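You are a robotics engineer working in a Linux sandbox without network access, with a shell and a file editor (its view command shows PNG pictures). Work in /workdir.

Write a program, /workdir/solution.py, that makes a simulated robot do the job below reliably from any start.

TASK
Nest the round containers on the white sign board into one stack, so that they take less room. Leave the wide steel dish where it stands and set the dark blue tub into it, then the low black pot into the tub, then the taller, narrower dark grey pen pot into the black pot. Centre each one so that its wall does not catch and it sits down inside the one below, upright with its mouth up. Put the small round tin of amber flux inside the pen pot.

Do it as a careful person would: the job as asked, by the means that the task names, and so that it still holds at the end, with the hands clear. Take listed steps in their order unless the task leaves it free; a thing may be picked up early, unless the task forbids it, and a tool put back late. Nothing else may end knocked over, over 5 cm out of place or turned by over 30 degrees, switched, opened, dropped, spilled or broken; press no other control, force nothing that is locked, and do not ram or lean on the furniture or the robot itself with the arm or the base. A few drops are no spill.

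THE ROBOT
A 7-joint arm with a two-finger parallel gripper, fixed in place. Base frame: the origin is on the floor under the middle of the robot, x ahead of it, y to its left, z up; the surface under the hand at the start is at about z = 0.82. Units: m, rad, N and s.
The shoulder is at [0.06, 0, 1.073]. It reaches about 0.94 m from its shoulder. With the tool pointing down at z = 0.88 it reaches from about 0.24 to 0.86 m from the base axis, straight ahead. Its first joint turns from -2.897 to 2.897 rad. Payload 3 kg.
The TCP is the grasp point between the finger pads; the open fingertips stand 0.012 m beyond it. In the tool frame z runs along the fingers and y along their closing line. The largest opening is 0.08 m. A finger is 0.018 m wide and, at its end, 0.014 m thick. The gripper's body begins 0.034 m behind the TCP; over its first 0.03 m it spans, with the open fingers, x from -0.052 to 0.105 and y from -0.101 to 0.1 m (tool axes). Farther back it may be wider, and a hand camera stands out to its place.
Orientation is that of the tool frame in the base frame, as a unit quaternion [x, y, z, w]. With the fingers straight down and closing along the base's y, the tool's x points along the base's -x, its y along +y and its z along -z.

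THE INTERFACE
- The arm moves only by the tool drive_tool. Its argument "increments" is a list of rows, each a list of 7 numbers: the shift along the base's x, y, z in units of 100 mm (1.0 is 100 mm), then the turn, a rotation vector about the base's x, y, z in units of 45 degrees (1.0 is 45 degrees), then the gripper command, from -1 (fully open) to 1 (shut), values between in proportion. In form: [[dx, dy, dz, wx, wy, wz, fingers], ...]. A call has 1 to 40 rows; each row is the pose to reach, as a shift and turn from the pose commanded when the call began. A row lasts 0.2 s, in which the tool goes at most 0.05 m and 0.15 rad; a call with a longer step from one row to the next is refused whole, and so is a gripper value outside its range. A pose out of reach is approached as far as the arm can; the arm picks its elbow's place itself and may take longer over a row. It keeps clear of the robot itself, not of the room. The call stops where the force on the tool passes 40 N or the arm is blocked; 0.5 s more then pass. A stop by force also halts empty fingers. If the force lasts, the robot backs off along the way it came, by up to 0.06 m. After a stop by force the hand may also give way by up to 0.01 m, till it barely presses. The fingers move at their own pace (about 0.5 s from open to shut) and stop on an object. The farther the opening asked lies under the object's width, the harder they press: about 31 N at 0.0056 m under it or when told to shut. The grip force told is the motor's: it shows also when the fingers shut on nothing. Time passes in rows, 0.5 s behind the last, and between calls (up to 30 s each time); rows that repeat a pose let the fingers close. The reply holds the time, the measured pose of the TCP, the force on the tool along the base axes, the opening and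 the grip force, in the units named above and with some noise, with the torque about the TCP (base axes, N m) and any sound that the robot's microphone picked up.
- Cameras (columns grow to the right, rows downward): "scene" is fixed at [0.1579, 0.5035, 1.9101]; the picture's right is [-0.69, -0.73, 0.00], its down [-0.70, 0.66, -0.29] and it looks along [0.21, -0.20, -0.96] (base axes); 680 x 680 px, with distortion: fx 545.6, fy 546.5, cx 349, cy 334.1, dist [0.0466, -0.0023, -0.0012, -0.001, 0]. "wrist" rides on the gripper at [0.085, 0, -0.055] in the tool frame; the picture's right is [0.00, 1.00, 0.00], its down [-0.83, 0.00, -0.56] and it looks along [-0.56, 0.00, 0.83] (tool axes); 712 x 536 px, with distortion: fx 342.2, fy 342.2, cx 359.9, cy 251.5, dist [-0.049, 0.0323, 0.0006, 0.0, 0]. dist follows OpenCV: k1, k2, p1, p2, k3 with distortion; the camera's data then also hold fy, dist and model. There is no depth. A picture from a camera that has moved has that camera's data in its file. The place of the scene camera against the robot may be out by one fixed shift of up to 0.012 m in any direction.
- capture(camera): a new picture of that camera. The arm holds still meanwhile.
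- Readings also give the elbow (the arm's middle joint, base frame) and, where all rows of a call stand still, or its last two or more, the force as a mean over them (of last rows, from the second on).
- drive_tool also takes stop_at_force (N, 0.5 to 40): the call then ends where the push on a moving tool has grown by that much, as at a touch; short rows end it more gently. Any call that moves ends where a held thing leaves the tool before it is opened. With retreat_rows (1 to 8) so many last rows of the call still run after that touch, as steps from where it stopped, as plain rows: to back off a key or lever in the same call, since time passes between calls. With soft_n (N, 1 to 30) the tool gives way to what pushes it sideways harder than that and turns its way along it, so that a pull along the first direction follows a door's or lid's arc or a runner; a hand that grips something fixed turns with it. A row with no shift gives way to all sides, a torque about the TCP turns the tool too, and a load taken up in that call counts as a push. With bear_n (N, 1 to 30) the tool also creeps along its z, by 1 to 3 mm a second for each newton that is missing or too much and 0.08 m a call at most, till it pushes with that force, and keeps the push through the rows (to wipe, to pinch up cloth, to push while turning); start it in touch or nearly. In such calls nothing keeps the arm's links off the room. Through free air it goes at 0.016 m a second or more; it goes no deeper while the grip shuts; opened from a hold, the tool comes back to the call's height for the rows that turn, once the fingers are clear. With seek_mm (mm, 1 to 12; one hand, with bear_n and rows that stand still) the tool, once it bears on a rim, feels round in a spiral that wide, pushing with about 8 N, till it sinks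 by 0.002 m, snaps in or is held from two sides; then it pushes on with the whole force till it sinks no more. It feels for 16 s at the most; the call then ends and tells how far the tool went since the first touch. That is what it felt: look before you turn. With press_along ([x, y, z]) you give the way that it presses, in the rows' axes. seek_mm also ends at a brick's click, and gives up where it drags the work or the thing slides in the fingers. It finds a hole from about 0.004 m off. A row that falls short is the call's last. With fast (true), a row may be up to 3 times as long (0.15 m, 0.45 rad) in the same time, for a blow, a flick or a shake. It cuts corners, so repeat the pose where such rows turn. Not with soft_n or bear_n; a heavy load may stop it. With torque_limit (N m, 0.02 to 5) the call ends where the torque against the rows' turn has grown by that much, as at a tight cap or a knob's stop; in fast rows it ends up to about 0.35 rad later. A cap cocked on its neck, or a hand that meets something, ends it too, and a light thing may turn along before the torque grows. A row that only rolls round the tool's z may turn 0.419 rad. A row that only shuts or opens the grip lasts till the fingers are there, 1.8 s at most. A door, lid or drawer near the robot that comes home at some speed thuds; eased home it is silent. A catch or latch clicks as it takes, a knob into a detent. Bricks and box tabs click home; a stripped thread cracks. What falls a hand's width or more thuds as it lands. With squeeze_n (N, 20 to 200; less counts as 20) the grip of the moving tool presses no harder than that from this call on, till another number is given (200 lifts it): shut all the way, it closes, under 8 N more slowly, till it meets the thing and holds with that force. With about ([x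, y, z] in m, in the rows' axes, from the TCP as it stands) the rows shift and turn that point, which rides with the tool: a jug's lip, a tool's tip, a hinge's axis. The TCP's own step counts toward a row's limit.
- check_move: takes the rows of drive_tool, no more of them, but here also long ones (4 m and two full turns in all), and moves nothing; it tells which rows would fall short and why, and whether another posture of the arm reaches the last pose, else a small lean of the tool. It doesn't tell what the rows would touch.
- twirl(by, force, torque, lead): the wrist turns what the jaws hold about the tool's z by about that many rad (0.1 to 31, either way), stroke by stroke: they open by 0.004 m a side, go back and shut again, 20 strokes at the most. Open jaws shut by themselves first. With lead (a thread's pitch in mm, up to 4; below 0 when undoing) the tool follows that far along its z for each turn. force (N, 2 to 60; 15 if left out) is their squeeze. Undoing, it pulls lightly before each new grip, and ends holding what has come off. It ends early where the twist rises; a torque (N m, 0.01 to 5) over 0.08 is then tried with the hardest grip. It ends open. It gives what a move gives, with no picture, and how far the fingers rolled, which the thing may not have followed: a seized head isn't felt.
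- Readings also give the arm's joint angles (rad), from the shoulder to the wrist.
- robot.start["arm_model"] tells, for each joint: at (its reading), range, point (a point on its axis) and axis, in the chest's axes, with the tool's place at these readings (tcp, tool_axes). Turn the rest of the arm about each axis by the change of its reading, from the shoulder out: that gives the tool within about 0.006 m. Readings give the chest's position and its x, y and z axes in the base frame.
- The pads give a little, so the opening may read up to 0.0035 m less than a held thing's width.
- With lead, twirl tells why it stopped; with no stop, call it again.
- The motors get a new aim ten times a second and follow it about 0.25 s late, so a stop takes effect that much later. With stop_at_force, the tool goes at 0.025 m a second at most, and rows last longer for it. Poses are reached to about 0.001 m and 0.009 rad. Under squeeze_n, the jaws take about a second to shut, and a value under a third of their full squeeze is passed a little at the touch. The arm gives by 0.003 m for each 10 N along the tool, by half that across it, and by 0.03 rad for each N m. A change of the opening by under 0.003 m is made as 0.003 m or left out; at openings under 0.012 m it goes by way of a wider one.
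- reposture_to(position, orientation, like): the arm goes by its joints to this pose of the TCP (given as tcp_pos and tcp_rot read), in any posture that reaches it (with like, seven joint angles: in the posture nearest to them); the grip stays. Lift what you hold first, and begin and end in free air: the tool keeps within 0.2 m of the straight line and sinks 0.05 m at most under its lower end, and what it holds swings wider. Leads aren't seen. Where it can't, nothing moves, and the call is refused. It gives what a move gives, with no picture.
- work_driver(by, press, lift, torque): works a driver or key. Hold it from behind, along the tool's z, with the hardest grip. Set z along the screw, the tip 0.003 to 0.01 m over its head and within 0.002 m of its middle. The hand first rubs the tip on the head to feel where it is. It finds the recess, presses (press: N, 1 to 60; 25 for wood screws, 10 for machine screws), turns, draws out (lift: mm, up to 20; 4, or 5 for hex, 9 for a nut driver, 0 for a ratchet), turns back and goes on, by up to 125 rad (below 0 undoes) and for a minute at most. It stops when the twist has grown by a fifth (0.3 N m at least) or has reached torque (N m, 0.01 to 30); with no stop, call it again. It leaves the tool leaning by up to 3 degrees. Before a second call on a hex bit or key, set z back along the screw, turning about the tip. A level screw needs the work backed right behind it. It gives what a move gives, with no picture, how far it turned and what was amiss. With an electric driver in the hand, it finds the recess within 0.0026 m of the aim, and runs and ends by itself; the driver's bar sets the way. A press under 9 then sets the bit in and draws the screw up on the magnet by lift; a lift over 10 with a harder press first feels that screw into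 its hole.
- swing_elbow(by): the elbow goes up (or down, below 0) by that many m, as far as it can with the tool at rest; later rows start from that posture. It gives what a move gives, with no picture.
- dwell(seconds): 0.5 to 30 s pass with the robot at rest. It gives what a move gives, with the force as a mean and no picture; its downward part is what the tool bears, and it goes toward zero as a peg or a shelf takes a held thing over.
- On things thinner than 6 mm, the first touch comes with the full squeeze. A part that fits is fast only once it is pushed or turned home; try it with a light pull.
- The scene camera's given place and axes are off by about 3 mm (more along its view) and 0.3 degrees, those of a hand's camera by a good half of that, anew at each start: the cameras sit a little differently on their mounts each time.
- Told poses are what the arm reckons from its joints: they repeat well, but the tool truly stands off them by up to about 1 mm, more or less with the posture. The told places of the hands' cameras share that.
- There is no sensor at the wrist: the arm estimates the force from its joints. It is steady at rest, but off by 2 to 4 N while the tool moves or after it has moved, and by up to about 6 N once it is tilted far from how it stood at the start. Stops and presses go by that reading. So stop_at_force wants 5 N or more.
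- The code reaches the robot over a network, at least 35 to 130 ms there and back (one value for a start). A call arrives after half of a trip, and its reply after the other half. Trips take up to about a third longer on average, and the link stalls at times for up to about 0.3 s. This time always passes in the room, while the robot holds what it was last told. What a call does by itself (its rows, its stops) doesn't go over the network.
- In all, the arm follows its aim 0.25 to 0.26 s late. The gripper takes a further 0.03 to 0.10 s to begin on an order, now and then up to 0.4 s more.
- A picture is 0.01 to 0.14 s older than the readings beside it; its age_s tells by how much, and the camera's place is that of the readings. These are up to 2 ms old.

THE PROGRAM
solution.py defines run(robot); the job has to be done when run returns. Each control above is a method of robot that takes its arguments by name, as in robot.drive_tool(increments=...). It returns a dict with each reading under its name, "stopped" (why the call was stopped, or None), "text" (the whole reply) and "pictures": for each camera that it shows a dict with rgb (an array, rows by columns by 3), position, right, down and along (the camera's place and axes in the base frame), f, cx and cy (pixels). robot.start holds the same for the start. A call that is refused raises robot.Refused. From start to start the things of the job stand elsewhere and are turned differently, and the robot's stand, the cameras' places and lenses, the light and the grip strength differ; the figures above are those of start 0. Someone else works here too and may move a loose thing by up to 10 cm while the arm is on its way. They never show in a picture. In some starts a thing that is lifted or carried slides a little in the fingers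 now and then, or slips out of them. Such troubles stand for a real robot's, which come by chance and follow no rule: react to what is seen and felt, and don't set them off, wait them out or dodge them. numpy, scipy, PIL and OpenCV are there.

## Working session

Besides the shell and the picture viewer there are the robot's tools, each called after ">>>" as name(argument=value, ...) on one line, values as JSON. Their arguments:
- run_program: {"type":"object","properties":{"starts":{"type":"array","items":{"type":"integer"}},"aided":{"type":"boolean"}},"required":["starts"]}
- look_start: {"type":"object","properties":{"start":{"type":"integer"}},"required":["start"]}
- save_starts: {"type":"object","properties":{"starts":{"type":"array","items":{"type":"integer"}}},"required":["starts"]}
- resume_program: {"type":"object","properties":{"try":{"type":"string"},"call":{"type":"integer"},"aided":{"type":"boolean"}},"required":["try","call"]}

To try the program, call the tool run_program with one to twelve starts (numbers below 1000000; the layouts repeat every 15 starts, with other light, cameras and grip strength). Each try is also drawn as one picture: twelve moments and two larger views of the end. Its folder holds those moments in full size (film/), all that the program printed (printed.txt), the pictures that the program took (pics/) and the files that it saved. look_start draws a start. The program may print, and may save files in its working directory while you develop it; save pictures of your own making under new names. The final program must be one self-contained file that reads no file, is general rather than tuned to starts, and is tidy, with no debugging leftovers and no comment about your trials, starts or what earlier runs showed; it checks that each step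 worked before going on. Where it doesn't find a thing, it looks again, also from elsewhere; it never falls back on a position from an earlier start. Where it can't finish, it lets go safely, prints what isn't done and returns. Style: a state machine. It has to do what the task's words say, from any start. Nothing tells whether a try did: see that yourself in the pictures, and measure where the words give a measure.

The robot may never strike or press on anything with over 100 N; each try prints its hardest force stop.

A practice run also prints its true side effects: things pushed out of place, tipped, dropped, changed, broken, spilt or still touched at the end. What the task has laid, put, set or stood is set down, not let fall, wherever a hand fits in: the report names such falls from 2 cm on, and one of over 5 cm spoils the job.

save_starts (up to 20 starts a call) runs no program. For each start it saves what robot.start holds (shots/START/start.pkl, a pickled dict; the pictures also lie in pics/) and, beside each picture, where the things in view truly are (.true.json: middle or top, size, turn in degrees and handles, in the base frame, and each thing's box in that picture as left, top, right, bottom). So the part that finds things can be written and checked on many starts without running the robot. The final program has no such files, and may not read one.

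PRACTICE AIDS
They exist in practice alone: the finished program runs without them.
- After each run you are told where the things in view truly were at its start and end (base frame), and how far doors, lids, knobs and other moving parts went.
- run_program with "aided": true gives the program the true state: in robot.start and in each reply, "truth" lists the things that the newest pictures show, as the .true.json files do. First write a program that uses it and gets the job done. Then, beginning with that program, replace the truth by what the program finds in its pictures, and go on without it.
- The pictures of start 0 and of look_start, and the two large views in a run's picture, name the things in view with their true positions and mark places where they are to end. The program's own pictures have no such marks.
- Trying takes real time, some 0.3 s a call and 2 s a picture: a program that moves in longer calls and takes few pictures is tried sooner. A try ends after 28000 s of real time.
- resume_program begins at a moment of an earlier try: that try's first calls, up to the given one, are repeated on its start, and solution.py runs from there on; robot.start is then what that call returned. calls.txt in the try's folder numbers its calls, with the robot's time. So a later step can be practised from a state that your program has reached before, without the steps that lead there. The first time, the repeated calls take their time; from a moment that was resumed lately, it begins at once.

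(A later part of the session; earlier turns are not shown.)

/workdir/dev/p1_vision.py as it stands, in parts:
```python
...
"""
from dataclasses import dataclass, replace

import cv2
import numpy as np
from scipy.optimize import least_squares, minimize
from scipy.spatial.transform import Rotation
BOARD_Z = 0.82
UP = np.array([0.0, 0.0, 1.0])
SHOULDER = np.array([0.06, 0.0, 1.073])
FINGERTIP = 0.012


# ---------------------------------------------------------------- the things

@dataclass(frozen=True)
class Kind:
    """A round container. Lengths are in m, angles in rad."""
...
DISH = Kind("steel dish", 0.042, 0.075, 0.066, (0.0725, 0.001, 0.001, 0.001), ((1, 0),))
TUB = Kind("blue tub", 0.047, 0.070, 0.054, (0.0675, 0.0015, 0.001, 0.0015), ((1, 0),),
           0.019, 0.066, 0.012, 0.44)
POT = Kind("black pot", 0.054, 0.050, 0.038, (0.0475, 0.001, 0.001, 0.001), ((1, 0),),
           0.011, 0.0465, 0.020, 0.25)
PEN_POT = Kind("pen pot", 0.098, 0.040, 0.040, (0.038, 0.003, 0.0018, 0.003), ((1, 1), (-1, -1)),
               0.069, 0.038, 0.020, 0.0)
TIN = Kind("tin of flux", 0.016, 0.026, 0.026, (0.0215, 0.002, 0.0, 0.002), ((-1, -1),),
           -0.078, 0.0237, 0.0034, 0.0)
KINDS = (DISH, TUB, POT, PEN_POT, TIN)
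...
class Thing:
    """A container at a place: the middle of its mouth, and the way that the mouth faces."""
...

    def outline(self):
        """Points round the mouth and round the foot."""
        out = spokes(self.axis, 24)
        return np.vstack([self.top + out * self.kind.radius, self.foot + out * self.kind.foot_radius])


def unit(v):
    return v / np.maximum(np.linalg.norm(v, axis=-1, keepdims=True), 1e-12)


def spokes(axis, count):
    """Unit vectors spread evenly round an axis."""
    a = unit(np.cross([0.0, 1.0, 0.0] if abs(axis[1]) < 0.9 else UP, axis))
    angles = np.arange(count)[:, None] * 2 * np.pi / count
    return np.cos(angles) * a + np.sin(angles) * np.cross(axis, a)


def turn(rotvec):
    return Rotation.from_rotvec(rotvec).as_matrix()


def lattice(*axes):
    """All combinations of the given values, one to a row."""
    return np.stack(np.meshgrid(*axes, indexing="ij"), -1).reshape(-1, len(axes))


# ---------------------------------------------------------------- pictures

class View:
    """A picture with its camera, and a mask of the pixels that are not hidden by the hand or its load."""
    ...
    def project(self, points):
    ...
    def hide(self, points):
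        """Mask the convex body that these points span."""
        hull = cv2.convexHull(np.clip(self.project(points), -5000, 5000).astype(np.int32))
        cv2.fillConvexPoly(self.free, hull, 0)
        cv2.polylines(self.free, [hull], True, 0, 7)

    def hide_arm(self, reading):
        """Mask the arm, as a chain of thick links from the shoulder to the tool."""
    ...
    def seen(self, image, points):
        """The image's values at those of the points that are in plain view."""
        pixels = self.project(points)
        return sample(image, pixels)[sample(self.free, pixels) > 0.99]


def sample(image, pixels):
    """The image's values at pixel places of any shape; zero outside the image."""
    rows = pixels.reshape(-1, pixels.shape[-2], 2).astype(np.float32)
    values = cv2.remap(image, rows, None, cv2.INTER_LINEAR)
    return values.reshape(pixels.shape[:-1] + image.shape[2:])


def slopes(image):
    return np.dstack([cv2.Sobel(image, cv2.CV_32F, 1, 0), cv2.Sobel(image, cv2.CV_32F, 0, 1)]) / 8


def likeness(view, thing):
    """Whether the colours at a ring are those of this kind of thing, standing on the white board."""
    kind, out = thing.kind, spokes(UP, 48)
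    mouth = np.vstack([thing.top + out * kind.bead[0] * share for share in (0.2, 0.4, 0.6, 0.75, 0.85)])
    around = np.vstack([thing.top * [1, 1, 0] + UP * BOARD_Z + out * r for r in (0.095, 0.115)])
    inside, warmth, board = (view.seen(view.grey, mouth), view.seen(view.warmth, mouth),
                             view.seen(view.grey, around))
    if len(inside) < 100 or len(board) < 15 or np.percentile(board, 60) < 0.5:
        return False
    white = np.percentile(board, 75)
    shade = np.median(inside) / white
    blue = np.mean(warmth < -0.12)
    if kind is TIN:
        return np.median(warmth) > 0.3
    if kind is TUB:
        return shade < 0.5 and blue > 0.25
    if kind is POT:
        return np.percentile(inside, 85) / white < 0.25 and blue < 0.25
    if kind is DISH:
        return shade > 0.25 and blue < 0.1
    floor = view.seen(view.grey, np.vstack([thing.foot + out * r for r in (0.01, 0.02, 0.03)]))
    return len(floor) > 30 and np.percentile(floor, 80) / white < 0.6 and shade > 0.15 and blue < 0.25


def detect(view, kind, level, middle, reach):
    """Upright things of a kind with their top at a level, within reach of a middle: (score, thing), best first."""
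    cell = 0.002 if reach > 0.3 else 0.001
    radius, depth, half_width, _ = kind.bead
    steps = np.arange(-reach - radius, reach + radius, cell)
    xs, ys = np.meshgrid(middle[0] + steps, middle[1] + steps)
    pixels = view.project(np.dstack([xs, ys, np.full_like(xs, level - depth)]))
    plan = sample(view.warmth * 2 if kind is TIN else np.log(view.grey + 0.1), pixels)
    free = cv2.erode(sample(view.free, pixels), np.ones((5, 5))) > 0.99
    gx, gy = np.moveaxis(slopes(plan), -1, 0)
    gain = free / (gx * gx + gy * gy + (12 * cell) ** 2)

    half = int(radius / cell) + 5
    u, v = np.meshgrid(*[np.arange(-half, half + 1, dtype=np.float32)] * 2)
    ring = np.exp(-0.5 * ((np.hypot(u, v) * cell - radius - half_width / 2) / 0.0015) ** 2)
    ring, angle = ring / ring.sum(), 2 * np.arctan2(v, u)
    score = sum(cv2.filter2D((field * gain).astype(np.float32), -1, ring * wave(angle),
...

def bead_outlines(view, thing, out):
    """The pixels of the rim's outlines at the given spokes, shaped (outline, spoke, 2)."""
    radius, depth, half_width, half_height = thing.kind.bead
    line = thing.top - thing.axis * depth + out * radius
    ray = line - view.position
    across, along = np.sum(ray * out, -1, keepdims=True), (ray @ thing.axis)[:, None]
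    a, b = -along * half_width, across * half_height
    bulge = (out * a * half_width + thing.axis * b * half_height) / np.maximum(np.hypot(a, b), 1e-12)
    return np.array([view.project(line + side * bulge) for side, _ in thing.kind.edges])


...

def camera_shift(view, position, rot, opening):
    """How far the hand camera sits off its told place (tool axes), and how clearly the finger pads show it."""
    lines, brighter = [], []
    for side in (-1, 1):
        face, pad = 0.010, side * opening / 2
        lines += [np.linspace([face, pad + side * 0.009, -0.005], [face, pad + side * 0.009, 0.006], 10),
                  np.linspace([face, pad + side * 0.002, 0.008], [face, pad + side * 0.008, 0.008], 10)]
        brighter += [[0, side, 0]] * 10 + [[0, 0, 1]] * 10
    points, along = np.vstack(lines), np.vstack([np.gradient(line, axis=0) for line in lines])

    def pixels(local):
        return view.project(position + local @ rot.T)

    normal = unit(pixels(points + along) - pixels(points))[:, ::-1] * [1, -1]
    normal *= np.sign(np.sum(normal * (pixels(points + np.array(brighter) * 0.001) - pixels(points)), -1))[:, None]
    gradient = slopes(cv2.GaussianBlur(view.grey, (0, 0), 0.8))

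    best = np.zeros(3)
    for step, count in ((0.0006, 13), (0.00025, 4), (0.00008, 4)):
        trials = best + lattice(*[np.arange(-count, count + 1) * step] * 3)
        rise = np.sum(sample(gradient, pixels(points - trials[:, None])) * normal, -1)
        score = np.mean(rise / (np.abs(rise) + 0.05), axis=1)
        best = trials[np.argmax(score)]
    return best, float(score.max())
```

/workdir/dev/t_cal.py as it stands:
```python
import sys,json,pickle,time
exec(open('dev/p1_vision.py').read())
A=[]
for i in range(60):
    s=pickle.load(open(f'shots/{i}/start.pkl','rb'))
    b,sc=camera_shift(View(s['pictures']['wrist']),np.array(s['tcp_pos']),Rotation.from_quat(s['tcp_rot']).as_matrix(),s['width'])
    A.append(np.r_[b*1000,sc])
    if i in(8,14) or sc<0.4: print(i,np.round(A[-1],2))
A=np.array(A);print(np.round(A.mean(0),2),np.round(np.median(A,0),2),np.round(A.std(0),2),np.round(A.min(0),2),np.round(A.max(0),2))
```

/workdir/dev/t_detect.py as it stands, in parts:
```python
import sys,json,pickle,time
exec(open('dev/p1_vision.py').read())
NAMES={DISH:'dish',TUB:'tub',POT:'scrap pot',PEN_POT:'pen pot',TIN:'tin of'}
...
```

```bash
cd /workdir; python3 - <<'EOF'
s=open('dev/p1_vision.py').read()
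a=s.index("def camera_shift"); 
s=s[:a]+'''def camera_shift(view, position, rot, opening):
    """How far the hand camera sits off its told place (tool axes), and how clearly the fingers show it."""
    lines = [np.linspace([FINGER_FACE, side * (opening / 2 + u0), z0], [FINGER_FACE, side * (opening / 2 + u1), z1], 8)
             for side in (-1, 1) for u0, z0, u1, z1 in FINGER_EDGES]
    points, along = np.vstack(lines), np.vstack([np.gradient(line, axis=0) for line in lines])

    def pixels(local):
        return view.project(position + local @ rot.T)

    normal = unit(pixels(points + along) - pixels(points))[:, ::-1] * [1, -1]
    gradient = slopes(cv2.GaussianBlur(view.grey, (0, 0), 0.6))
    best = np.zeros(3)
    for step, count in ((0.0006, 13), (0.00025, 4), (0.00008, 4)):
        trials = best + lattice(*[np.arange(-count, count + 1) * step] * 3)
        rise = np.sum(sample(gradient, pixels(points - trials[:, None])) * normal, -1)
        rise = np.abs(rise.reshape(len(trials), len(lines), -1).mean(2))
        score = np.mean(rise / (rise + 0.02), axis=1)
        best = trials[np.argmax(score)]
    return best, float(score.max())
'''
s=s.replace("FINGERTIP = 0.012\n","""FINGERTIP = 0.012

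# The side of a finger that faces the hand camera: its tool x, and its edges as (from the pad, tool z) twice.
FINGER_FACE = 0.010
FINGER_EDGES = ((0.009, -0.0055, 0.009, 0.0065), (0.014, -0.0055, 0.014, 0.006), (0.002, 0.0082, 0.008, 0.0082),
                (0.003, -0.0068, 0.007, -0.0068), (0.016, -0.008, 0.0235, -0.020), (0.0085, -0.008, 0.0155, -0.020))
""")
a=s.index("def likeness"); b=s.index("def bead_outlines")
s=s[:a]+'''def likeness(view, thing):
    """Whether the colours at a ring are those of this kind of thing, standing on the white board."""
    kind, out = thing.kind, spokes(UP, 48)

    def rings(image, middle, radii):
        return view.seen(image, np.vstack([middle + out * r for r in radii]))

    mouth, wall = (kind.bead[0] * np.array(shares) for shares in ((0.2, 0.4, 0.6, 0.8), (0.78, 0.85, 0.92)))
    inside, warmth = rings(view.grey, thing.top, mouth), rings(view.warmth, thing.top, wall)
    halo = rings(view.grey, thing.top, [kind.radius + 0.007])
    board = rings(view.grey, np.array([*thing.top[:2], BOARD_Z]), (0.095, 0.115))
    if min(len(inside), len(warmth)) < 60 or min(len(halo), len(board)) < 15:
        return False
    white = np.percentile(board, 75)
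    if np.percentile(board, 60) < 0.5 or np.percentile(halo, 70) < 0.4 * white:
        return False
    shade, blue = np.median(inside) / white, np.mean(warmth < -0.1)
    if kind is TIN:
        return np.median(warmth) > 0.3 and shade > 0.2
    if kind is TUB:
        return shade < 0.5 and blue > 0.3
    if kind is POT:
        return np.percentile(inside, 85) < 0.25 * white
    if kind is DISH:
        return shade > 0.25 and blue < 0.2
    floor = rings(view.grey, thing.foot, (0.01, 0.02, 0.028))
    return len(floor) > 30 and np.percentile(floor, 80) < 0.6 * white and shade > 0.1 and blue < 0.3


def ring_map(view, image, xs, ys, level, radius):
    """For each place of a grid, how well the picture's edges follow a level ring round it, from 0 to 1."""
    cell = xs[0, 1] - xs[0, 0]
    pixels = view.project(np.dstack([xs, ys, np.full_like(xs, level)]))
    free = cv2.erode(sample(view.free, pixels), np.ones((5, 5))) > 0.99
    gx, gy = np.moveaxis(slopes(sample(image, pixels)), -1, 0)
    gain = free / (gx * gx + gy * gy + (12 * cell) ** 2)
    half = int(radius / cell) + 5
    u, v = np.meshgrid(*[np.arange(-half, half + 1, dtype=np.float32)] * 2)
    ring = np.exp(-0.5 * ((np.hypot(u, v) * cell - radius) / 0.0015) ** 2)
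    ring, angle = ring / ring.sum(), 2 * np.arctan2(v, u)
    return sum(cv2.filter2D((field * gain).astype(np.float32), -1, ring * wave(angle), borderType=cv2.BORDER_CONSTANT)
               for field, wave in ((gx * gx - gy * gy, np.cos), (2 * gx * gy, np.sin)))


def detect(view, kind, level, middle, reach):
    """Upright things of a kind with their top at a level, within reach of a middle: (score, thing), best first."""
    radius, depth, half_width, _ = kind.bead
    steps = np.arange(-reach - radius, reach + radius, 0.002 if reach > 0.3 else 0.001)
    xs, ys = np.meshgrid(middle[0] + steps, middle[1] + steps)
    image = view.warmth * 2 if kind is TIN else np.log(view.grey + 0.1)
    score = ring_map(view, image, xs, ys, level - depth, radius + half_width / 2)
    if kind is PEN_POT:
        foot = ring_map(view, image, xs, ys, level - kind.height + depth, kind.foot_radius)
        score = (score + cv2.dilate(foot, np.ones((3, 3)))) / 2
    span = np.hypot(xs - SHOULDER[0], ys - SHOULDER[1])
    peaks = (score >= cv2.dilate(score, np.ones((15, 15)))) & (score > 0.45) & (span > 0.2) & (span < 1.0)
    found = [(float(score[i, j]), Thing(kind, np.array([xs[i, j], ys[i, j], level]), UP))
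             for i, j in zip(*np.nonzero(peaks))]
    return sorted((hit for hit in found if likeness(view, hit[1])), key=lambda hit: -hit[0])


'''+s[b:]
open('dev/p1_vision.py','w').write(s)
EOF
python3 dev/t_detect.py; python3 dev/t_cal.py
```

```text
steel dish 63 [0.48 0.54 0.77 0.85] [0.0076 0.0296] 
  FP [(0, 0.65, 0.58), (2, 0.46, 0.45), (3, 0.64, 0.52), (4, 0.56, 0.03), (5, 0.63, 0.62), (6, 0.66, 0.58), (7, 0.62, 0.51), (8, 0.49, 0.7), (9, 0.51, 0.03), (10, 0.64, 0.55), (12, 0.47, 0.61), (14, 0.66, 0.52)] 45 
  MISS []
blue tub 57 [0.53 0.66 0.89 0.96] [0.0079 0.017 ] 
  FP [(26, 0.53, 0.04), (32, 0.47, 0.04)] 2 
  MISS []
black pot 60 [0.9  0.93 0.96 0.99] [0.0075 0.015 ] 
  FP [(2, 0.69, 0.32), (2, 0.47, 0.35), (4, 0.47, 0.23), (6, 0.52, 0.29), (18, 0.67, 0.37), (18, 0.51, 0.4), (19, 0.47, 0.23), (25, 0.46, 0.18), (28, 0.45, 0.46), (30, 0.53, 0.13), (33, 0.6, 0.39), (35, 0.71, 0.36)] 24 
  MISS []
pen pot 56 [0.61 0.81 0.84 0.92] [0.0072 0.0136] 
  FP [(4, 0.48, 0.2), (10, 0.45, 0.36), (21, 0.5, 0.37)] 3 
  MISS []
tin of flux 59 [0.49 0.98 0.98 0.99] [0.0075 0.0165] 
  FP [] 0 
  MISS []
8 [ 2.49 -1.2  -4.02  0.79]
14 [ 4.64  0.87 -1.2   0.7 ]
[ 0.91  0.35 -0.93  0.75] [ 0.68  0.34 -1.12  0.76] [1.62 1.1  1.95 0.04] [-2.15 -2.4  -4.64  0.66] [4.64 3.08 3.43 0.82]
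```

```bash
cd /workdir; python3 - <<'EOF'
s=open('dev/p1_vision.py').read()
s=s.replace("""FINGER_FACE = 0.010
FINGER_EDGES = ((0.009, -0.0055, 0.009, 0.0065), (0.014, -0.0055, 0.014, 0.006), (0.002, 0.0082, 0.008, 0.0082),
                (0.003, -0.0068, 0.007, -0.0068), (0.016, -0.008, 0.0235, -0.020), (0.0085, -0.008, 0.0155, -0.020))""",
"""FINGER_FACE = 0.009
FINGER_EDGES = ((0.009, -0.0045, 0.009, 0.0075), (0.014, -0.0045, 0.014, 0.007), (0.002, 0.0092, 0.008, 0.0092),
                (0.003, -0.0058, 0.007, -0.0058), (0.016, -0.007, 0.0235, -0.019), (0.0085, -0.007, 0.0155, -0.019))""")
s=s.replace("return shade > 0.25 and blue < 0.2","return shade > 0.25 and np.mean(rings(view.warmth, thing.top, mouth) < -0.12) < 0.08")
s=s.replace("from scipy.optimize import least_squares, minimize","from scipy.optimize import least_squares")
s=s.replace("from dataclasses import dataclass, replace\n","from dataclasses import dataclass, replace\nfrom enum import Enum, auto\n")
s=s.replace('''    def outline(self):''','''    def moved(self, rot, shift):
        return Thing(self.kind, rot @ self.top + shift, rot @ self.axis)

    def outline(self):''')
open('dev/p1_vision.py','w').write(s)
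EOF
cat > dev/p2_motion.py <<'EOF'


# ---------------------------------------------------------------- the hand and the arm

DOWN = np.diag([-1.0, 1.0, -1.0])
BODY = lattice(np.linspace(-0.052, 0.105, 9), np.linspace(-0.101, 0.101, 11), [-0.034, -0.064, -0.11])
UPPER_ARM, FOREARM = 0.3266, 0.3928
HEADINGS = np.radians(np.arange(-90, 111, 10))


@dataclass(frozen=True)
class Pose:
    """The tool's place and axes in the base frame."""
    position: np.ndarray
    rot: np.ndarray

    def carry(self, local):
        return self.position + local @ self.rot.T

    def shifted(self, shift):
        return Pose(self.position + shift, self.rot)

    def at_height(self, z):
        return self.shifted(UP * (z - self.position[2]))

    def backed(self, distance):
        return self.shifted(-distance * self.rot[:, 2])

    def polar(self):
        """Bearing and distance from the shoulder, height, and heading, pitch and roll against that bearing."""
        bearing = bearing_of(self.position)
        angles = Rotation.from_matrix(turn(-bearing * UP) @ self.rot @ DOWN).as_euler("ZYX")
        return np.array([bearing, span_of(self.position), self.position[2], *angles])

    @staticmethod
    def from_polar(bearing, span, z, *angles):
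        position = np.array([SHOULDER[0] + span * np.cos(bearing), SHOULDER[1] + span * np.sin(bearing), z])
        return Pose(position, turn(bearing * UP) @ Rotation.from_euler("ZYX", angles).as_matrix() @ DOWN)


def bearing_of(point):
    return float(np.arctan2(point[1] - SHOULDER[1], point[0] - SHOULDER[0]))


def span_of(point):
    return float(np.linalg.norm((point - SHOULDER)[:2]))


def gap_between(a, b):
    """The level distance between two points."""
    return float(np.linalg.norm((a - b)[:2]))


def turn_onto(a, b):
    """The smallest rotation that takes one unit vector to another."""
    return turn(unit(np.cross(a, b)) * np.arccos(np.clip(a @ b, -1, 1)))


def finger(side, opening):
    """The corners of a finger, in tool axes."""
    profile = ((0, FINGERTIP), (0.014, FINGERTIP), (0.014, -0.004), (0, -0.004), (0.025, -0.019), (0.025, -0.036),
               (0.008, -0.036))
    return np.array([[x, side * (opening / 2 + u), z] for x in (-0.01, 0.01) for u, z in profile])


def clearance(points, things):
    """The least distance from these points to the board and to the things."""
    least = points[:, 2].min() - BOARD_Z
    for thing in things:
        outline = thing.outline()
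        (x, y), radius = cv2.minEnclosingCircle(outline[:, :2].astype(np.float32))
        beside = np.hypot(points[:, 0] - x, points[:, 1] - y) - radius
        above = points[:, 2] - outline[:, 2].max()
        least = min(least, np.maximum(beside, above).min())
    return float(least)


def strain(pose):
    """How awkward a pose is for the arm: near 0 when easy, infinite when out of reach."""
    tool = pose.rot[:, 2]
    ray = pose.position - SHOULDER
    wrist = ray - 0.207 * tool - 0.088 * unit(ray - tool * (ray @ tool))
    stretch = np.linalg.norm(wrist)
    if not 0.22 < stretch < 0.714:
        return np.inf
    line = wrist / stretch
    dip = np.arccos((FOREARM ** 2 + stretch ** 2 - UPPER_ARM ** 2) / (2 * FOREARM * stretch)) + 0.21
    forearm = line * np.cos(dip) - unit(UP - line * line[2]) * np.sin(dip)
    bend = np.arccos(np.clip(forearm @ tool, -1, 1))
    return (max(stretch - 0.68, 0) / 0.02) ** 2 + (max(0.32 - stretch, 0) / 0.05) ** 2 \
        + (max(0.6 - bend, 0) / 0.2) ** 2 + 0.05 * pose.polar()[3] ** 2


def awkwardness(pose, others):
    """The arm's strain, plus a price for bringing the hand's body near to anything."""
    room = clearance(pose.carry(BODY), others)
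    return np.inf if room < 0.004 else strain(pose) + (max(0.03 - room, 0) / 0.012) ** 2


def pinch_pose(thing, heading, side, extra_lean=0.0):
    """The hand astride the wall that lies to one side (along the tool's y) of the thing's middle."""
    kind = thing.kind
    level = turn_onto(UP, thing.axis) @ turn(heading * UP) @ DOWN
    outward = side * level[:, 1]
    rot = turn(np.cross(thing.axis, outward) * (kind.wall_lean + extra_lean)) @ level
    return Pose(thing.top + outward * kind.pinch_radius + rot[:, 2] * (kind.pinch_depth - FINGERTIP), rot)


def look_pose(point, height):
    """A pose of the hand at this height from which its camera has the point in the middle of the picture."""
    span = np.clip(span_of(point), 0.31, 0.72)
    sight = np.arctan2(span_of(point) - span + 0.085, height + 0.055 - point[2])
    return Pose.from_polar(bearing_of(point), span, height, 0.0, -max(sight - 0.5, 0.0) * 1.3, 0.0)


def arc(start, goal, count):
    """Poses on a way that swings round the robot's base, starting and ending gently."""
    a, b = start.polar(), goal.polar()
    shares = np.arange(1, count + 1) / count
    return [Pose.from_polar(*(a + (b - a) * s)) for s in 0.6 * shares + 0.4 * (0.5 - 0.5 * np.cos(np.pi * shares))]


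class Arm:
    """The robot's controls in terms of poses and openings."""

    def __init__(self, robot):
        self.robot = robot
        self.reading = robot.start
        self.fingers = -1.0
        self.camera_shift = np.zeros(3)

    @property
    def pose(self):
        return Pose(np.array(self.reading["tcp_pos"], float), Rotation.from_quat(self.reading["tcp_rot"]).as_matrix())

    @property
    def opening(self):
        return self.reading["width"]

    def rows(self, poses):
        here = self.pose
        return [[*((p.position - here.position) * 10).tolist(),
                 *(Rotation.from_matrix(p.rot @ here.rot.T).as_rotvec() * 4 / np.pi).tolist(), self.fingers]
                for p in poses]

    def follow(self, poses, **options):
        """Drive through the poses; False if the robot stopped short."""
        for first in range(0, len(poses), 40):
            self.reading = self.robot.drive_tool(increments=self.rows(poses[first:first + 40]), **options)
            if self.reading["stopped"]:
                return False
        return True

    def slide(self, goal, step=0.03, **options):
        """Go in a straight line, so far each row."""
        here = self.pose
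        shift, spin = goal.position - here.position, Rotation.from_matrix(goal.rot @ here.rot.T).as_rotvec()
        count = int(max(np.linalg.norm(shift) / step, np.linalg.norm(spin) / 0.1)) + 1
        return self.follow([Pose(here.position + shift * s, turn(spin * s) @ here.rot)
                            for s in np.arange(1, count + 1) / count], **options)

    def swing(self, goal, step=0.035):
        """Go round the base, which keeps the arm clear of itself and the wrist within its range."""
        way = [self.pose] + arc(self.pose, goal, 20)
        length = max(np.linalg.norm(b.position - a.position) for a, b in zip(way, way[1:]))
        spin = max(Rotation.from_matrix(b.rot @ a.rot.T).magnitude() for a, b in zip(way, way[1:]))
        return self.follow(arc(self.pose, goal, int(20 * max(length / step, spin / 0.12)) + 1))

    def set_opening(self, opening):
        self.fingers = float(1 - opening / 0.04)

    def grip(self, opening):
        self.set_opening(opening)
        self.follow([self.pose] * 3)

    def hand_view(self, picture=None):
        """A picture from the hand camera, with the hand masked."""
        pose = self.pose
        view = View(picture or self.robot.capture(camera="wrist")["pictures"]["wrist"], pose.rot @ self.camera_shift)
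        for side in (-1, 1):
            view.hide(pose.carry(finger(side, self.opening)))
        view.hide(pose.carry(lattice([-0.03, 0.02], [-0.1, 0.1], [-0.036])))
        return view

    def scene_view(self, picture=None):
        """A picture from the scene camera, with the arm masked."""
        view = View(picture or self.robot.capture(camera="scene")["pictures"]["scene"])
        view.hide_arm(self.reading)
        return view
EOF
cat > dev/p3_job.py <<'EOF'


# ---------------------------------------------------------------- the job

class State(Enum):
    SURVEY = auto()
    SIGHT_DISH = auto()
    SIGHT = auto()
    REACH = auto()
    PINCH = auto()
    LIFT = auto()
    CARRY = auto()
    ALIGN = auto()
    LOWER = auto()
    RELEASE = auto()
    CHECK = auto()
    PUT_BACK = auto()
    RECOVER = auto()
    GIVE_UP = auto()
    PARK = auto()
    END = auto()


ASTRIDE, LET_GO, WIDE = 0.022, 0.0125, 0.08   # openings of the fingers
TIN_LEAN = 0.33                               # with the hand leaning so, tin and fingers pass the pen pot's mouth
PEN_POT_BORE = 0.036
MAX_TRIES = 8


class Job:
    """The state machine. Each state is a method that returns the next state."""

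    def __init__(self, robot):
        self.robot = robot
        self.arm = Arm(robot)
        self.seen = {}         # kind -> the thing where it was last seen
        self.stack = [DISH]    # what is nested so far, from the bottom up
        self.tries = 0
        self.grasp = None      # heading, side and extra lean of the pinch
        self.load = None       # the held thing, in tool axes
        self.origin = None     # where the held thing stood
        self.heading = None    # of the hand, for setting the held thing down
        self.shifts = []       # measurements of the hand camera's offset
        self.trouble = None

    def run(self):
        state = State.SURVEY
        while state is not State.END:
            try:
                state = getattr(self, state.name.lower())()
            except self.robot.Refused as refusal:
                self.trouble = f"a move was refused ({refusal})"
                state = State.END if state in (State.GIVE_UP, State.PARK) else State.GIVE_UP
        left = [kind.name for kind in KINDS if kind not in self.stack]
        if left or self.trouble:
            print(f"Not done: {self.trouble}. Still to be nested: {', '.join(left) or 'nothing'}.")
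        else:
            print("Done: the tub, the black pot and the pen pot are nested in the dish, with the tin inside.")

    def fail(self, trouble):
        self.trouble = trouble
        return State.GIVE_UP

    # ------------------------------------------------------------ what is where

    @property
    def kind(self):
        """The kind that is next to go on the stack."""
        return KINDS[len(self.stack)]

    @property
    def base(self):
        return self.seen[self.stack[-1]]

    def others(self, *kinds):
        return [thing for kind, thing in self.seen.items() if kind not in kinds]

    def standing(self):
        return self.others(self.load.kind) if self.load else self.others()

    def held(self, pose=None):
        pose = pose or self.arm.pose
        return self.load.moved(pose.rot, pose.position)

    def holding(self):
        return 0.0012 < self.arm.opening < 0.012

    def spot(self, view, kind):
        """The likeliest thing of a kind that stands free on the board in this view, or None."""
        larger = [self.seen[k] for k in KINDS[:KINDS.index(kind)] if k in self.seen]
        for _, thing in detect(view, kind, BOARD_Z + kind.height, (0.3, 0.15), 0.8):
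            if all(gap_between(thing.top, other.top) > other.kind.radius for other in larger):
                return thing
        return None

    def glance(self, kinds, picture=None):
        """Note where the scene camera shows these kinds; returns those that it shows."""
        view, shown = self.arm.scene_view(picture), []
        for kind in kinds:
            thing = self.spot(view, kind)
            if thing:
                shown.append(kind)
                if kind not in self.seen or gap_between(thing.top, self.seen[kind].top) > 0.025:
                    self.seen[kind] = thing
        return shown

    def search(self, kinds):
        """Look for these kinds with both cameras, from one place after another; returns those still missing."""
        missing = [kind for kind in kinds if kind not in self.glance([kind])]
        here = bearing_of(self.arm.pose.position)
        for bearing in sorted((-0.6, 0.1, 0.8, 1.5), key=lambda b: abs(b - here)):
            if not missing:
                break
            self.travel(Pose.from_polar(bearing, 0.42, 1.2, 0.0, 0.0, 0.0))
            view = self.arm.hand_view()
            for kind in list(missing):
                thing = self.spot(view, kind)
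                if thing:
                    self.seen[kind] = thing
                    missing.remove(kind)
            if missing:
                shown = self.glance(missing)
                missing = [kind for kind in missing if kind not in shown]
        return missing

    def look_at(self, point):
        """Bring the open, empty hand over a point and take a picture, which also serves to place the camera."""
        self.arm.set_opening(WIDE)
        pose = look_pose(point, max(point[2] + 0.09, BOARD_Z + 0.13))
        while clearance(pose.carry(BODY), self.others()) < 0.07 and pose.position[2] < 1.2:
            pose = look_pose(point, pose.position[2] + 0.01)
        self.travel(pose)
        picture = self.robot.capture(camera="wrist")["pictures"]["wrist"]
        self.place_camera(picture)
        return self.arm.hand_view(picture)

    def place_camera(self, picture):
        pose = self.arm.pose
        shift, clarity = camera_shift(View(picture), pose.position, pose.rot, self.arm.opening)
        if clarity > 0.55:
            self.shifts.append(shift)
            self.arm.camera_shift = np.median(self.shifts, axis=0)

    def sight_closely(self, kind):
        """Measure a thing that stands on the board from nearby; False if it isn't about where it was seen."""
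        for _ in range(3):
            expected = self.seen[kind]
            view = self.look_at(expected.top)
            hits = detect(view, kind, BOARD_Z + kind.height, expected.top, 0.14)
            if not hits:
                return False
            thing, support = fit_rim(view, hits[0][1], hits[0][1].top, (0.002, 0.002, 0.002, 0.015))
            self.seen[kind] = thing
            if support > 0.5 and gap_between(thing.top, expected.top) < 0.03:
                return True
        return False

    def measure_load(self, view):
        """Fit the held thing in the picture and mask it there; False if it doesn't show in the fingers."""
        pose = self.arm.pose
        for spread in ((0.001, 0.001, 0.002, 0.05), (0.003, 0.003, 0.004, 0.15)):
            thing, support = fit_rim(view, self.held(), pose.position, spread)
            if support > 0.5:
                self.load = thing.moved(pose.rot.T, -pose.rot.T @ pose.position)
                view.hide(thing.outline())
                return True
        return False

    # ------------------------------------------------------------ moving about

    def travel(self, goal):
        """Rise no more than is needed to clear all things, swing over, and come down at the goal."""
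        start = self.arm.pose
        points = np.vstack([BODY, finger(-1, self.arm.opening), finger(1, self.arm.opening)]
                           + ([self.load.outline()] if self.load else []))
        margin = 0.018 if self.load else 0.04
        for height in np.arange(min(start.position[2], goal.position[2]), 1.2, 0.01):
            a, b = (p.at_height(max(height, p.position[2])) for p in (start, goal))
            if all(clearance(p.carry(points), self.standing()) > margin for p in [a] + arc(a, b, 24)):
                break
        else:
            a, b = (p.at_height(max(1.2, p.position[2])) for p in (start, goal))
        return ((a.position[2] - start.position[2] < 0.002 or self.arm.slide(a)) and self.arm.swing(b)
                and (b.position[2] - goal.position[2] < 0.002 or self.arm.slide(goal, 0.02)))

    def setting_pose(self, heading, target):
        """The pose that holds the load upright with the middle of its mouth at the target; a tin leans."""
        rot = turn(heading * UP) @ DOWN
        rot = turn_onto(rot @ self.load.axis, UP) @ rot
        return Pose(target - rot @ self.load.top, rot)

    def nesting_pose(self, heading):
        """The pose that has the load seated in the top of the stack, or a tin as deep in it as the hand goes."""
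        base = self.base
        if self.load.kind is not TIN:
            return self.setting_pose(heading, base.top + UP * self.load.kind.seat)
        level = turn(heading * UP) @ DOWN
        rot = turn(np.cross(UP, level[:, 1]) * TIN_LEAN * np.sign(self.load.top[1])) @ level
        points = np.vstack([self.load.outline(), finger(-1, 0.008), finger(1, 0.008)]) @ rot.T
        middle, _ = cv2.minEnclosingCircle(points[:, :2].astype(np.float32))
        return Pose(base.top - [*middle, 0.0205], rot)

    def hover_pose(self, heading):
        pose = self.nesting_pose(heading)
        lowest = self.held(pose).outline()[:, 2].min()
        return pose.shifted(UP * (self.base.top[2] + 0.02 - lowest))

    # ------------------------------------------------------------ the states

    def survey(self):
        pictures = self.robot.start["pictures"]
        self.place_camera(pictures["wrist"])
        shown = self.glance(KINDS, pictures["scene"])
        missing = self.search([kind for kind in KINDS if kind not in shown])
        if DISH in missing:
            return self.fail("the steel dish wasn't found")
        return State.SIGHT_DISH

    def sight_dish(self):
        for _ in range(3):
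            if self.sight_closely(DISH):
                return State.SIGHT
            self.search([DISH])
        return self.fail("the steel dish couldn't be measured")

    def sight(self):
        self.tries += 1
        if self.tries > MAX_TRIES:
            return self.fail(f"the {self.kind.name} couldn't be nested in {MAX_TRIES} tries")
        self.glance(KINDS[len(self.stack):])
        if self.kind in self.seen and self.sight_closely(self.kind):
            return State.REACH
        self.seen.pop(self.kind, None)
        if self.search([self.kind]):
            return self.fail(f"the {self.kind.name} wasn't found standing on the board")
        return State.SIGHT

    def reach(self):
        """Choose the easiest pinch, go just over it, and make sure that the thing is still there."""
        kind, thing = self.kind, replace(self.seen[self.kind], axis=UP)
        others = self.others(kind)

        def cost(grasp):
            pose = pinch_pose(thing, *grasp)
            room = clearance(pose.carry(finger(grasp[1], ASTRIDE)) + UP * 0.02, others)
            return awkwardness(pose, others) + strain(pose.backed(0.035)) / 2 + (grasp[2] / 0.12) ** 2 \
                + (room < 0.008) * 20

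        self.grasp = min(((bearing_of(thing.top) + heading, side, extra) for heading in HEADINGS
                          for side in (-1, 1) for extra in np.arange(0, 0.45, 0.06)), key=cost)
        if cost(self.grasp) == np.inf:
            return self.fail(f"the {kind.name} is out of reach")
        self.arm.set_opening(ASTRIDE)
        above = pinch_pose(thing, *self.grasp).backed(kind.pinch_depth + 0.012)
        if not (self.travel(above.backed(0.03)) and self.arm.slide(above, 0.015)):
            return State.RECOVER
        thing, support = fit_rim(self.arm.hand_view(), thing, thing.top, (0.0015, 0.0015, 0.001, 0.015))
        if support < 0.45 or gap_between(thing.top, self.seen[kind].top) > 0.004:
            return State.RECOVER
        self.seen[kind] = thing
        return State.PINCH

    def pinch(self):
        kind, thing = self.kind, replace(self.seen[self.kind], axis=UP)
        heading, side, extra = self.grasp
        pose = pinch_pose(thing, heading, side, extra)
        self.arm.slide(pose.backed(kind.pinch_depth + 0.004), 0.01)
        if kind is TIN:
            self.arm.slide(pose.backed(-0.004 - 0.01 * extra), 0.0015, stop_at_force=5)
            if abs(self.arm.pose.position[2] - pose.position[2]) > 0.0032 + 0.01 * extra:
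                return State.RECOVER
            self.arm.slide(self.arm.pose.backed(0.0004 + ASTRIDE / 2 * np.tan(extra)))
        elif not self.arm.slide(pose, 0.005, stop_at_force=8):
            return State.RECOVER
        self.arm.grip(0.0)
        if not self.holding():
            return State.RECOVER
        square = pinch_pose(thing, heading, side)
        self.load, self.origin = thing.moved(square.rot.T, -square.rot.T @ square.position), thing
        return State.LIFT

    def lift(self):
        self.arm.slide(self.arm.pose.shifted(UP * 0.025), 0.008)
        if not self.holding():
            return State.RECOVER
        return State.CARRY if self.measure_load(self.arm.hand_view()) else State.PUT_BACK

    def carry(self):
        others = self.others(self.kind, *self.stack)

        def cost(heading):
            return awkwardness(self.nesting_pose(heading), others) + strain(self.hover_pose(heading)) \
                + 0.05 * (heading - bearing_of(self.base.top) - self.arm.pose.polar()[3]) ** 2

        self.heading = min(bearing_of(self.base.top) + HEADINGS, key=cost)
        if cost(self.heading) == np.inf:
            return State.PUT_BACK
        arrived = self.travel(self.hover_pose(self.heading))
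        if not self.holding():
            return State.RECOVER
        return State.ALIGN if arrived else State.PUT_BACK

    def align(self):
        """Measure the load and the rim under it in one picture, and centre the one over the other."""
        for _ in range(5):
            view = self.arm.hand_view()
            if not self.holding():
                return State.RECOVER
            if not self.measure_load(view):
                return State.PUT_BACK
            base, support = fit_rim(view, self.base, self.base.top, (0.001, 0.001, 0.0005, 0.005))
            if support < 0.2:
                return State.PUT_BACK
            self.seen[base.kind] = base
            here, goal = self.arm.pose, self.hover_pose(self.heading)
            off = np.linalg.norm((self.held(goal).outline() - self.held(here).outline())[:, :2], axis=1).max()
            self.arm.slide(goal, 0.01)
            if off < 0.003:
                return State.LOWER
        return State.PUT_BACK

    def lower(self):
        seat = self.nesting_pose(self.heading)
        if self.arm.slide(seat.shifted(UP * 0.008), 0.005, stop_at_force=6):
            self.arm.slide(seat.shifted(UP * -0.008), 0.0015, stop_at_force=8 if self.kind is PEN_POT else 5)
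        if not self.holding():
            return State.RECOVER
        if self.arm.pose.position[2] - seat.position[2] < 0.007:
            return State.RELEASE
        self.arm.slide(self.hover_pose(self.heading), 0.01)
        self.tries += 1
        return State.ALIGN if self.tries <= MAX_TRIES else State.PUT_BACK

    def release(self):
        self.seen[self.kind] = self.held()
        if self.kind is TIN:
            self.arm.slide(self.arm.pose.shifted(UP * 0.001))
        self.arm.grip(LET_GO)
        self.load = None
        pose = self.arm.pose
        self.arm.slide(pose.shifted(UP * 0.05) if self.kind is TIN else pose.backed(0.04), 0.01)
        return State.CHECK

    def check(self):
        kind, base = self.kind, self.base
        seat = Thing(kind, base.top + base.axis * kind.seat, base.axis)
        view = self.look_at(base.top if kind is TIN else seat.top)
        thing, support = fit_rim(view, seat, seat.foot, (0.004, 0.004, 0.003, 0.04))
        self.seen[kind] = thing
        self.stack.append(kind)
        self.tries = 0
        return State.PARK if kind is TIN else State.SIGHT

    def put_back(self):
        """Stand the load where it came from, so that it can be taken anew."""
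        heading = bearing_of(self.origin.top) + self.arm.pose.polar()[3]
        pose = self.setting_pose(heading, self.origin.top)
        self.travel(pose.shifted(UP * 0.025))
        self.arm.slide(pose.shifted(UP * -0.01), 0.002, stop_at_force=5)
        return State.RECOVER

    def recover(self):
        self.load = None
        self.arm.grip(ASTRIDE)
        self.arm.slide(self.arm.pose.backed(0.04), 0.015)
        return State.SIGHT

    def give_up(self):
        if self.load and self.holding():
            self.put_back()
            self.recover()
        return State.PARK

    def park(self):
        self.arm.set_opening(WIDE)
        bearing, span = self.arm.pose.polar()[:2]
        self.travel(Pose.from_polar(bearing, np.clip(span, 0.4, 0.6), 1.15, 0.0, 0.0, 0.0))
        return State.END


def run(robot):
    Job(robot).run()
EOF
cat > dev/p9_dev.py <<'EOF'


# ======================= practice-only logging =======================
import pickle as _pk, sys as _sys
_NM={DISH:'dish',TUB:'tub',POT:'scrap pot',PEN_POT:'pen pot',TIN:'tin of'}
_G={'truth':{}, 'fits':[], 'state':'', 'pic':None, 'npic':0, 'pics':{}, 't':0}
def _tr(kind):
    for n,t in _G['truth'].items():
        if _NM[kind] in n: return t
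class _Rob:
    def __init__(s,r): s.r=r; s.start=r.start; s.Refused=r.Refused
    def __getattr__(s,n): return getattr(s.r,n)
    def capture(s,camera):
        x=s.r.capture(camera=camera)
        _G['truth']={t['name']:t for t in x.get('truth',[])}
        return x
    def drive_tool(s,**k):
        x=s.r.drive_tool(**k); _G['t']=x['time']
        q=x['joint angles']
        print('   mv n=%d %s p=%s w=%.4f F=%s q=%s %s'%(len(k['increments']),k.get('stop_at_force',''),x['tcp_pos'],x['width'],x['contact_force'],[round(a,2) for a in q],('STOP '+x['stopped'][:90]) if x['stopped'] else ''))
        extra=[l for l in x['text'].split('\n') if l.split(':')[0] not in ('time','tcp_pos','tcp_rot','contact_force','mean force','torque','width','grip_force','joint angles','elbow','chest position','chest axes',"joints allow a turn about the tool's z of") and not l.startswith('stopped')]
        if extra: print('   TEXT',extra)
        return x
_fit=fit_rim
_vinit=View.__init__
def _vi(s,picture,shift=0.0):
    _vinit(s,picture,shift); s.pic=picture; s.shift=shift
View.__init__=_vi
def fit_rim(view,guess,pivot,spread):
    th,sup=_fit(view,guess,pivot,spread)
    t=_tr(guess.kind); mid=(th.top+th.foot)/2
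    e='' if t is None else 'err=%s ttilt=%s'%(np.round((mid-t['centre'])*1000,1),t['tilt'])
    print('  FIT#%d %s %s sup=%.2f top=%s tilt=%.1f d=%s %s'%(len(_G['fits']),_G['state'],guess.kind.name,sup,np.round(th.top,4),np.degrees(th.tilt),np.round((th.top-guess.top)*1000,1),e))
    key=id(view.pic['rgb'])
    if key not in _G['pics']: _G['pics'][key]=view.pic
    _G['fits'].append(dict(pic=view.pic,shift=view.shift,free=np.packbits(view.free>0.5),state=_G['state'],kind=guess.kind.name,guess=(guess.top,guess.axis),pivot=pivot,spread=spread,res=(th.top,th.axis,sup),truth=t,reading={k:_G['job'].arm.reading[k] for k in('tcp_pos','tcp_rot','width')}))
    return th,sup
def _wrap(name):
    f=getattr(Job,name)
    def g(s):
        _G['state']=name; print('STATE',name,KINDS[min(len(s.stack),4)].name,'t=%.0f'%_G['t'])
        r=f(s)
        if name=='reach' and s.grasp: print('  grasp',np.round(s.grasp,2),'shift',np.round(s.arm.camera_shift*1000,1))
        return r
    setattr(Job,name,g)
for _s in State:
    if hasattr(Job,_s.name.lower()): _wrap(_s.name.lower())
def run(robot):
    j=Job(_Rob(robot)); _G['job']=j
    try: j.run()
    finally: _pk.dump(_G['fits'],open('fits.pkl','wb'))
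EOF
cat > dev/build.sh <<'EOF'
#!/bin/bash
cd /workdir
cat dev/p1_vision.py dev/p2_motion.py dev/p3_job.py > solution.py
[ "$1" = final ] || cat dev/p9_dev.py >> solution.py
python3 -m py_compile solution.py && rm -rf __pycache__ && echo built
EOF
chmod +x dev/build.sh; dev/build.sh
```

```text
built
```

>>> run_program(starts=[8], aided=true)

```text
start 8: the program ran to its end; ended at 159 s after 117 calls; force stops 0; side effects: none; picture: runs/010_start8/film.png
truly, at the start (base frame, m): blue plastic tub middle [0.606, 0.077, 0.843], turned 70.0 degrees; steel parts dish middle [0.24, 0.243, 0.841], turned -155.0 degrees; black scrap pot middle [0.73, 0.25, 0.847], turned 38.0 degrees; pen pot middle [0.145, 0.434, 0.869], turned -93.0 degrees; tin of rosin flux middle [0.27, 0.645, 0.828], turned -136.0 degrees; curled blue liner scrap middle [0.689, -0.116, 0.834], its own corners [[0.764, -0.144, 0.837], [0.689, -0.073, 0.829], [0.69, -0.069, 0.827], [0.76, -0.14, 0.837]], 66% lying open
truly, at the end (base frame, m): blue plastic tub middle [0.239, 0.246, 0.857], turned 24.0 degrees; steel parts dish middle [0.241, 0.244, 0.841], turned -155.0 degrees; black scrap pot middle [0.246, 0.251, 0.865], turned 126.0 degrees; pen pot middle [0.145, 0.434, 0.869], turned -93.0 degrees; tin of rosin flux middle [0.27, 0.645, 0.828], turned -136.0 degrees
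truly, parts that move: black smartphone side button slides from 0 (shut) to 1 (open) mm: -0 at the start, -0 to -0 on the way, -0 at the end
=[ 1.7 -1.2 -2. ] err=[ 1.9 -3.3  2.7] ttilt=0
  grasp [ 1.38 -1.    0.  ] shift [ 1.2 -1.6 -3. ]
STATE recover pen pot t=137
   mv n=3  p=[0.1813, 0.4255, 0.9465] w=0.0225 F=[0.2, -0.1, 1.4] q=[0.56, -0.15, 0.74, 2.56, 0.17, 0.69, -0.21] 
   mv n=3  p=[0.1815, 0.4243, 0.987] w=0.0225 F=[-0.7, 0.7, 0.6] q=[0.59, -0.26, 0.7, 2.53, 0.23, 0.82, -0.26] 
STATE sight pen pot t=140
   mv n=2  p=[0.1447, 0.4336, 1.0118] w=0.0801 F=[0.4, -0.2, 0.3] q=[0.65, -0.34, 0.72, 2.52, 0.29, 0.86, -0.22] 
  FIT#28 sight pen pot sup=0.51 top=[0.1445 0.4327 0.9225] tilt=1.4 d=[-0.1  0.   4.5] err=[-0.6 -2.5  4.5] ttilt=0
STATE reach pen pot t=142
   mv n=2  p=[0.1066, 0.4398, 0.9769] w=0.0222 F=[-0.3, -0.4, 0.5] q=[0.66, -0.25, 0.81, 2.53, 0.26, 0.81, -0.1] 
   mv n=3  p=[0.1074, 0.4401, 0.9463] w=0.0222 F=[-0.6, -0.3, 0.3] q=[0.63, -0.17, 0.85, 2.56, 0.2, 0.71, -0.06] 
  FIT#29 reach pen pot sup=0.41 top=[0.1434 0.4318 0.921 ] tilt=0.1 d=[-1.2 -0.9 -1.5] err=[-1.7 -2.3  3. ] ttilt=0
  grasp [1.38 1.   0.  ] shift [ 1.2 -1.6 -2.9]
STATE recover pen pot t=146
   mv n=3  p=[0.1074, 0.4401, 0.9465] w=0.0222 F=[-0.6, -0.3, 0.2] q=[0.63, -0.17, 0.85, 2.56, 0.2, 0.71, -0.06] 
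   mv n=3  p=[0.1079, 0.4405, 0.9866] w=0.0222 F=[-0.8, -1.5, -0.5] q=[0.62, -0.28, 0.84, 2.52, 0.29, 0.84, -0.13] 
STATE sight pen pot t=149
   mv n=2  p=[0.1442, 0.4323, 1.0125] w=0.0801 F=[-0.3, 0.0, 0.4] q=[0.63, -0.36, 0.74, 2.52, 0.31, 0.86, -0.24] 
  FIT#30 sight pen pot sup=0.51 top=[0.1448 0.4327 0.9224] tilt=1.6 d=[-0.7  0.   4.4] err=[-0.3 -2.6  4.4] ttilt=0
STATE reach pen pot t=151
   mv n=2  p=[0.1075, 0.4401, 0.9755] w=0.0222 F=[0.3, -0.3, 1.2] q=[0.62, -0.26, 0.85, 2.53, 0.27, 0.8, -0.11] 
   mv n=2  p=[0.1073, 0.4403, 0.947] w=0.0222 F=[-1.2, -0.7, 1.0] q=[0.59, -0.18, 0.89, 2.56, 0.21, 0.71, -0.07] 
  FIT#31 reach pen pot sup=0.39 top=[0.1436 0.4318 0.9211] tilt=0.1 d=[-1.2 -0.9 -1.3] err=[-1.4 -2.3  3.1] ttilt=0
  grasp [1.38 1.   0.  ] shift [ 1.2 -1.6 -2.9]
STATE recover pen pot t=155
   mv n=3  p=[0.1073, 0.4403, 0.9472] w=0.0222 F=[-0.9, -0.8, 0.9] q=[0.59, -0.18, 0.89, 2.56, 0.21, 0.71, -0.07] 
   mv n=3  p=[0.1082, 0.4398, 0.9872] w=0.0222 F=[0.0, -0.2, 0.2] q=[0.63, -0.29, 0.83, 2.52, 0.28, 0.84, -0.13] 
STATE sight pen pot t=158
STATE give_up pen pot t=158
STATE park pen pot t=158
   mv n=6  p=[0.108, 0.4402, 1.1495] w=0.0795 F=[0.1, 0.3, -0.8] q=[0.69, -0.47, 0.65, 2.24, 0.29, 1.3, -0.25] 
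Not done: the pen pot couldn't be nested in 8 tries. Still to be nested: pen pot, tin of flux.
```

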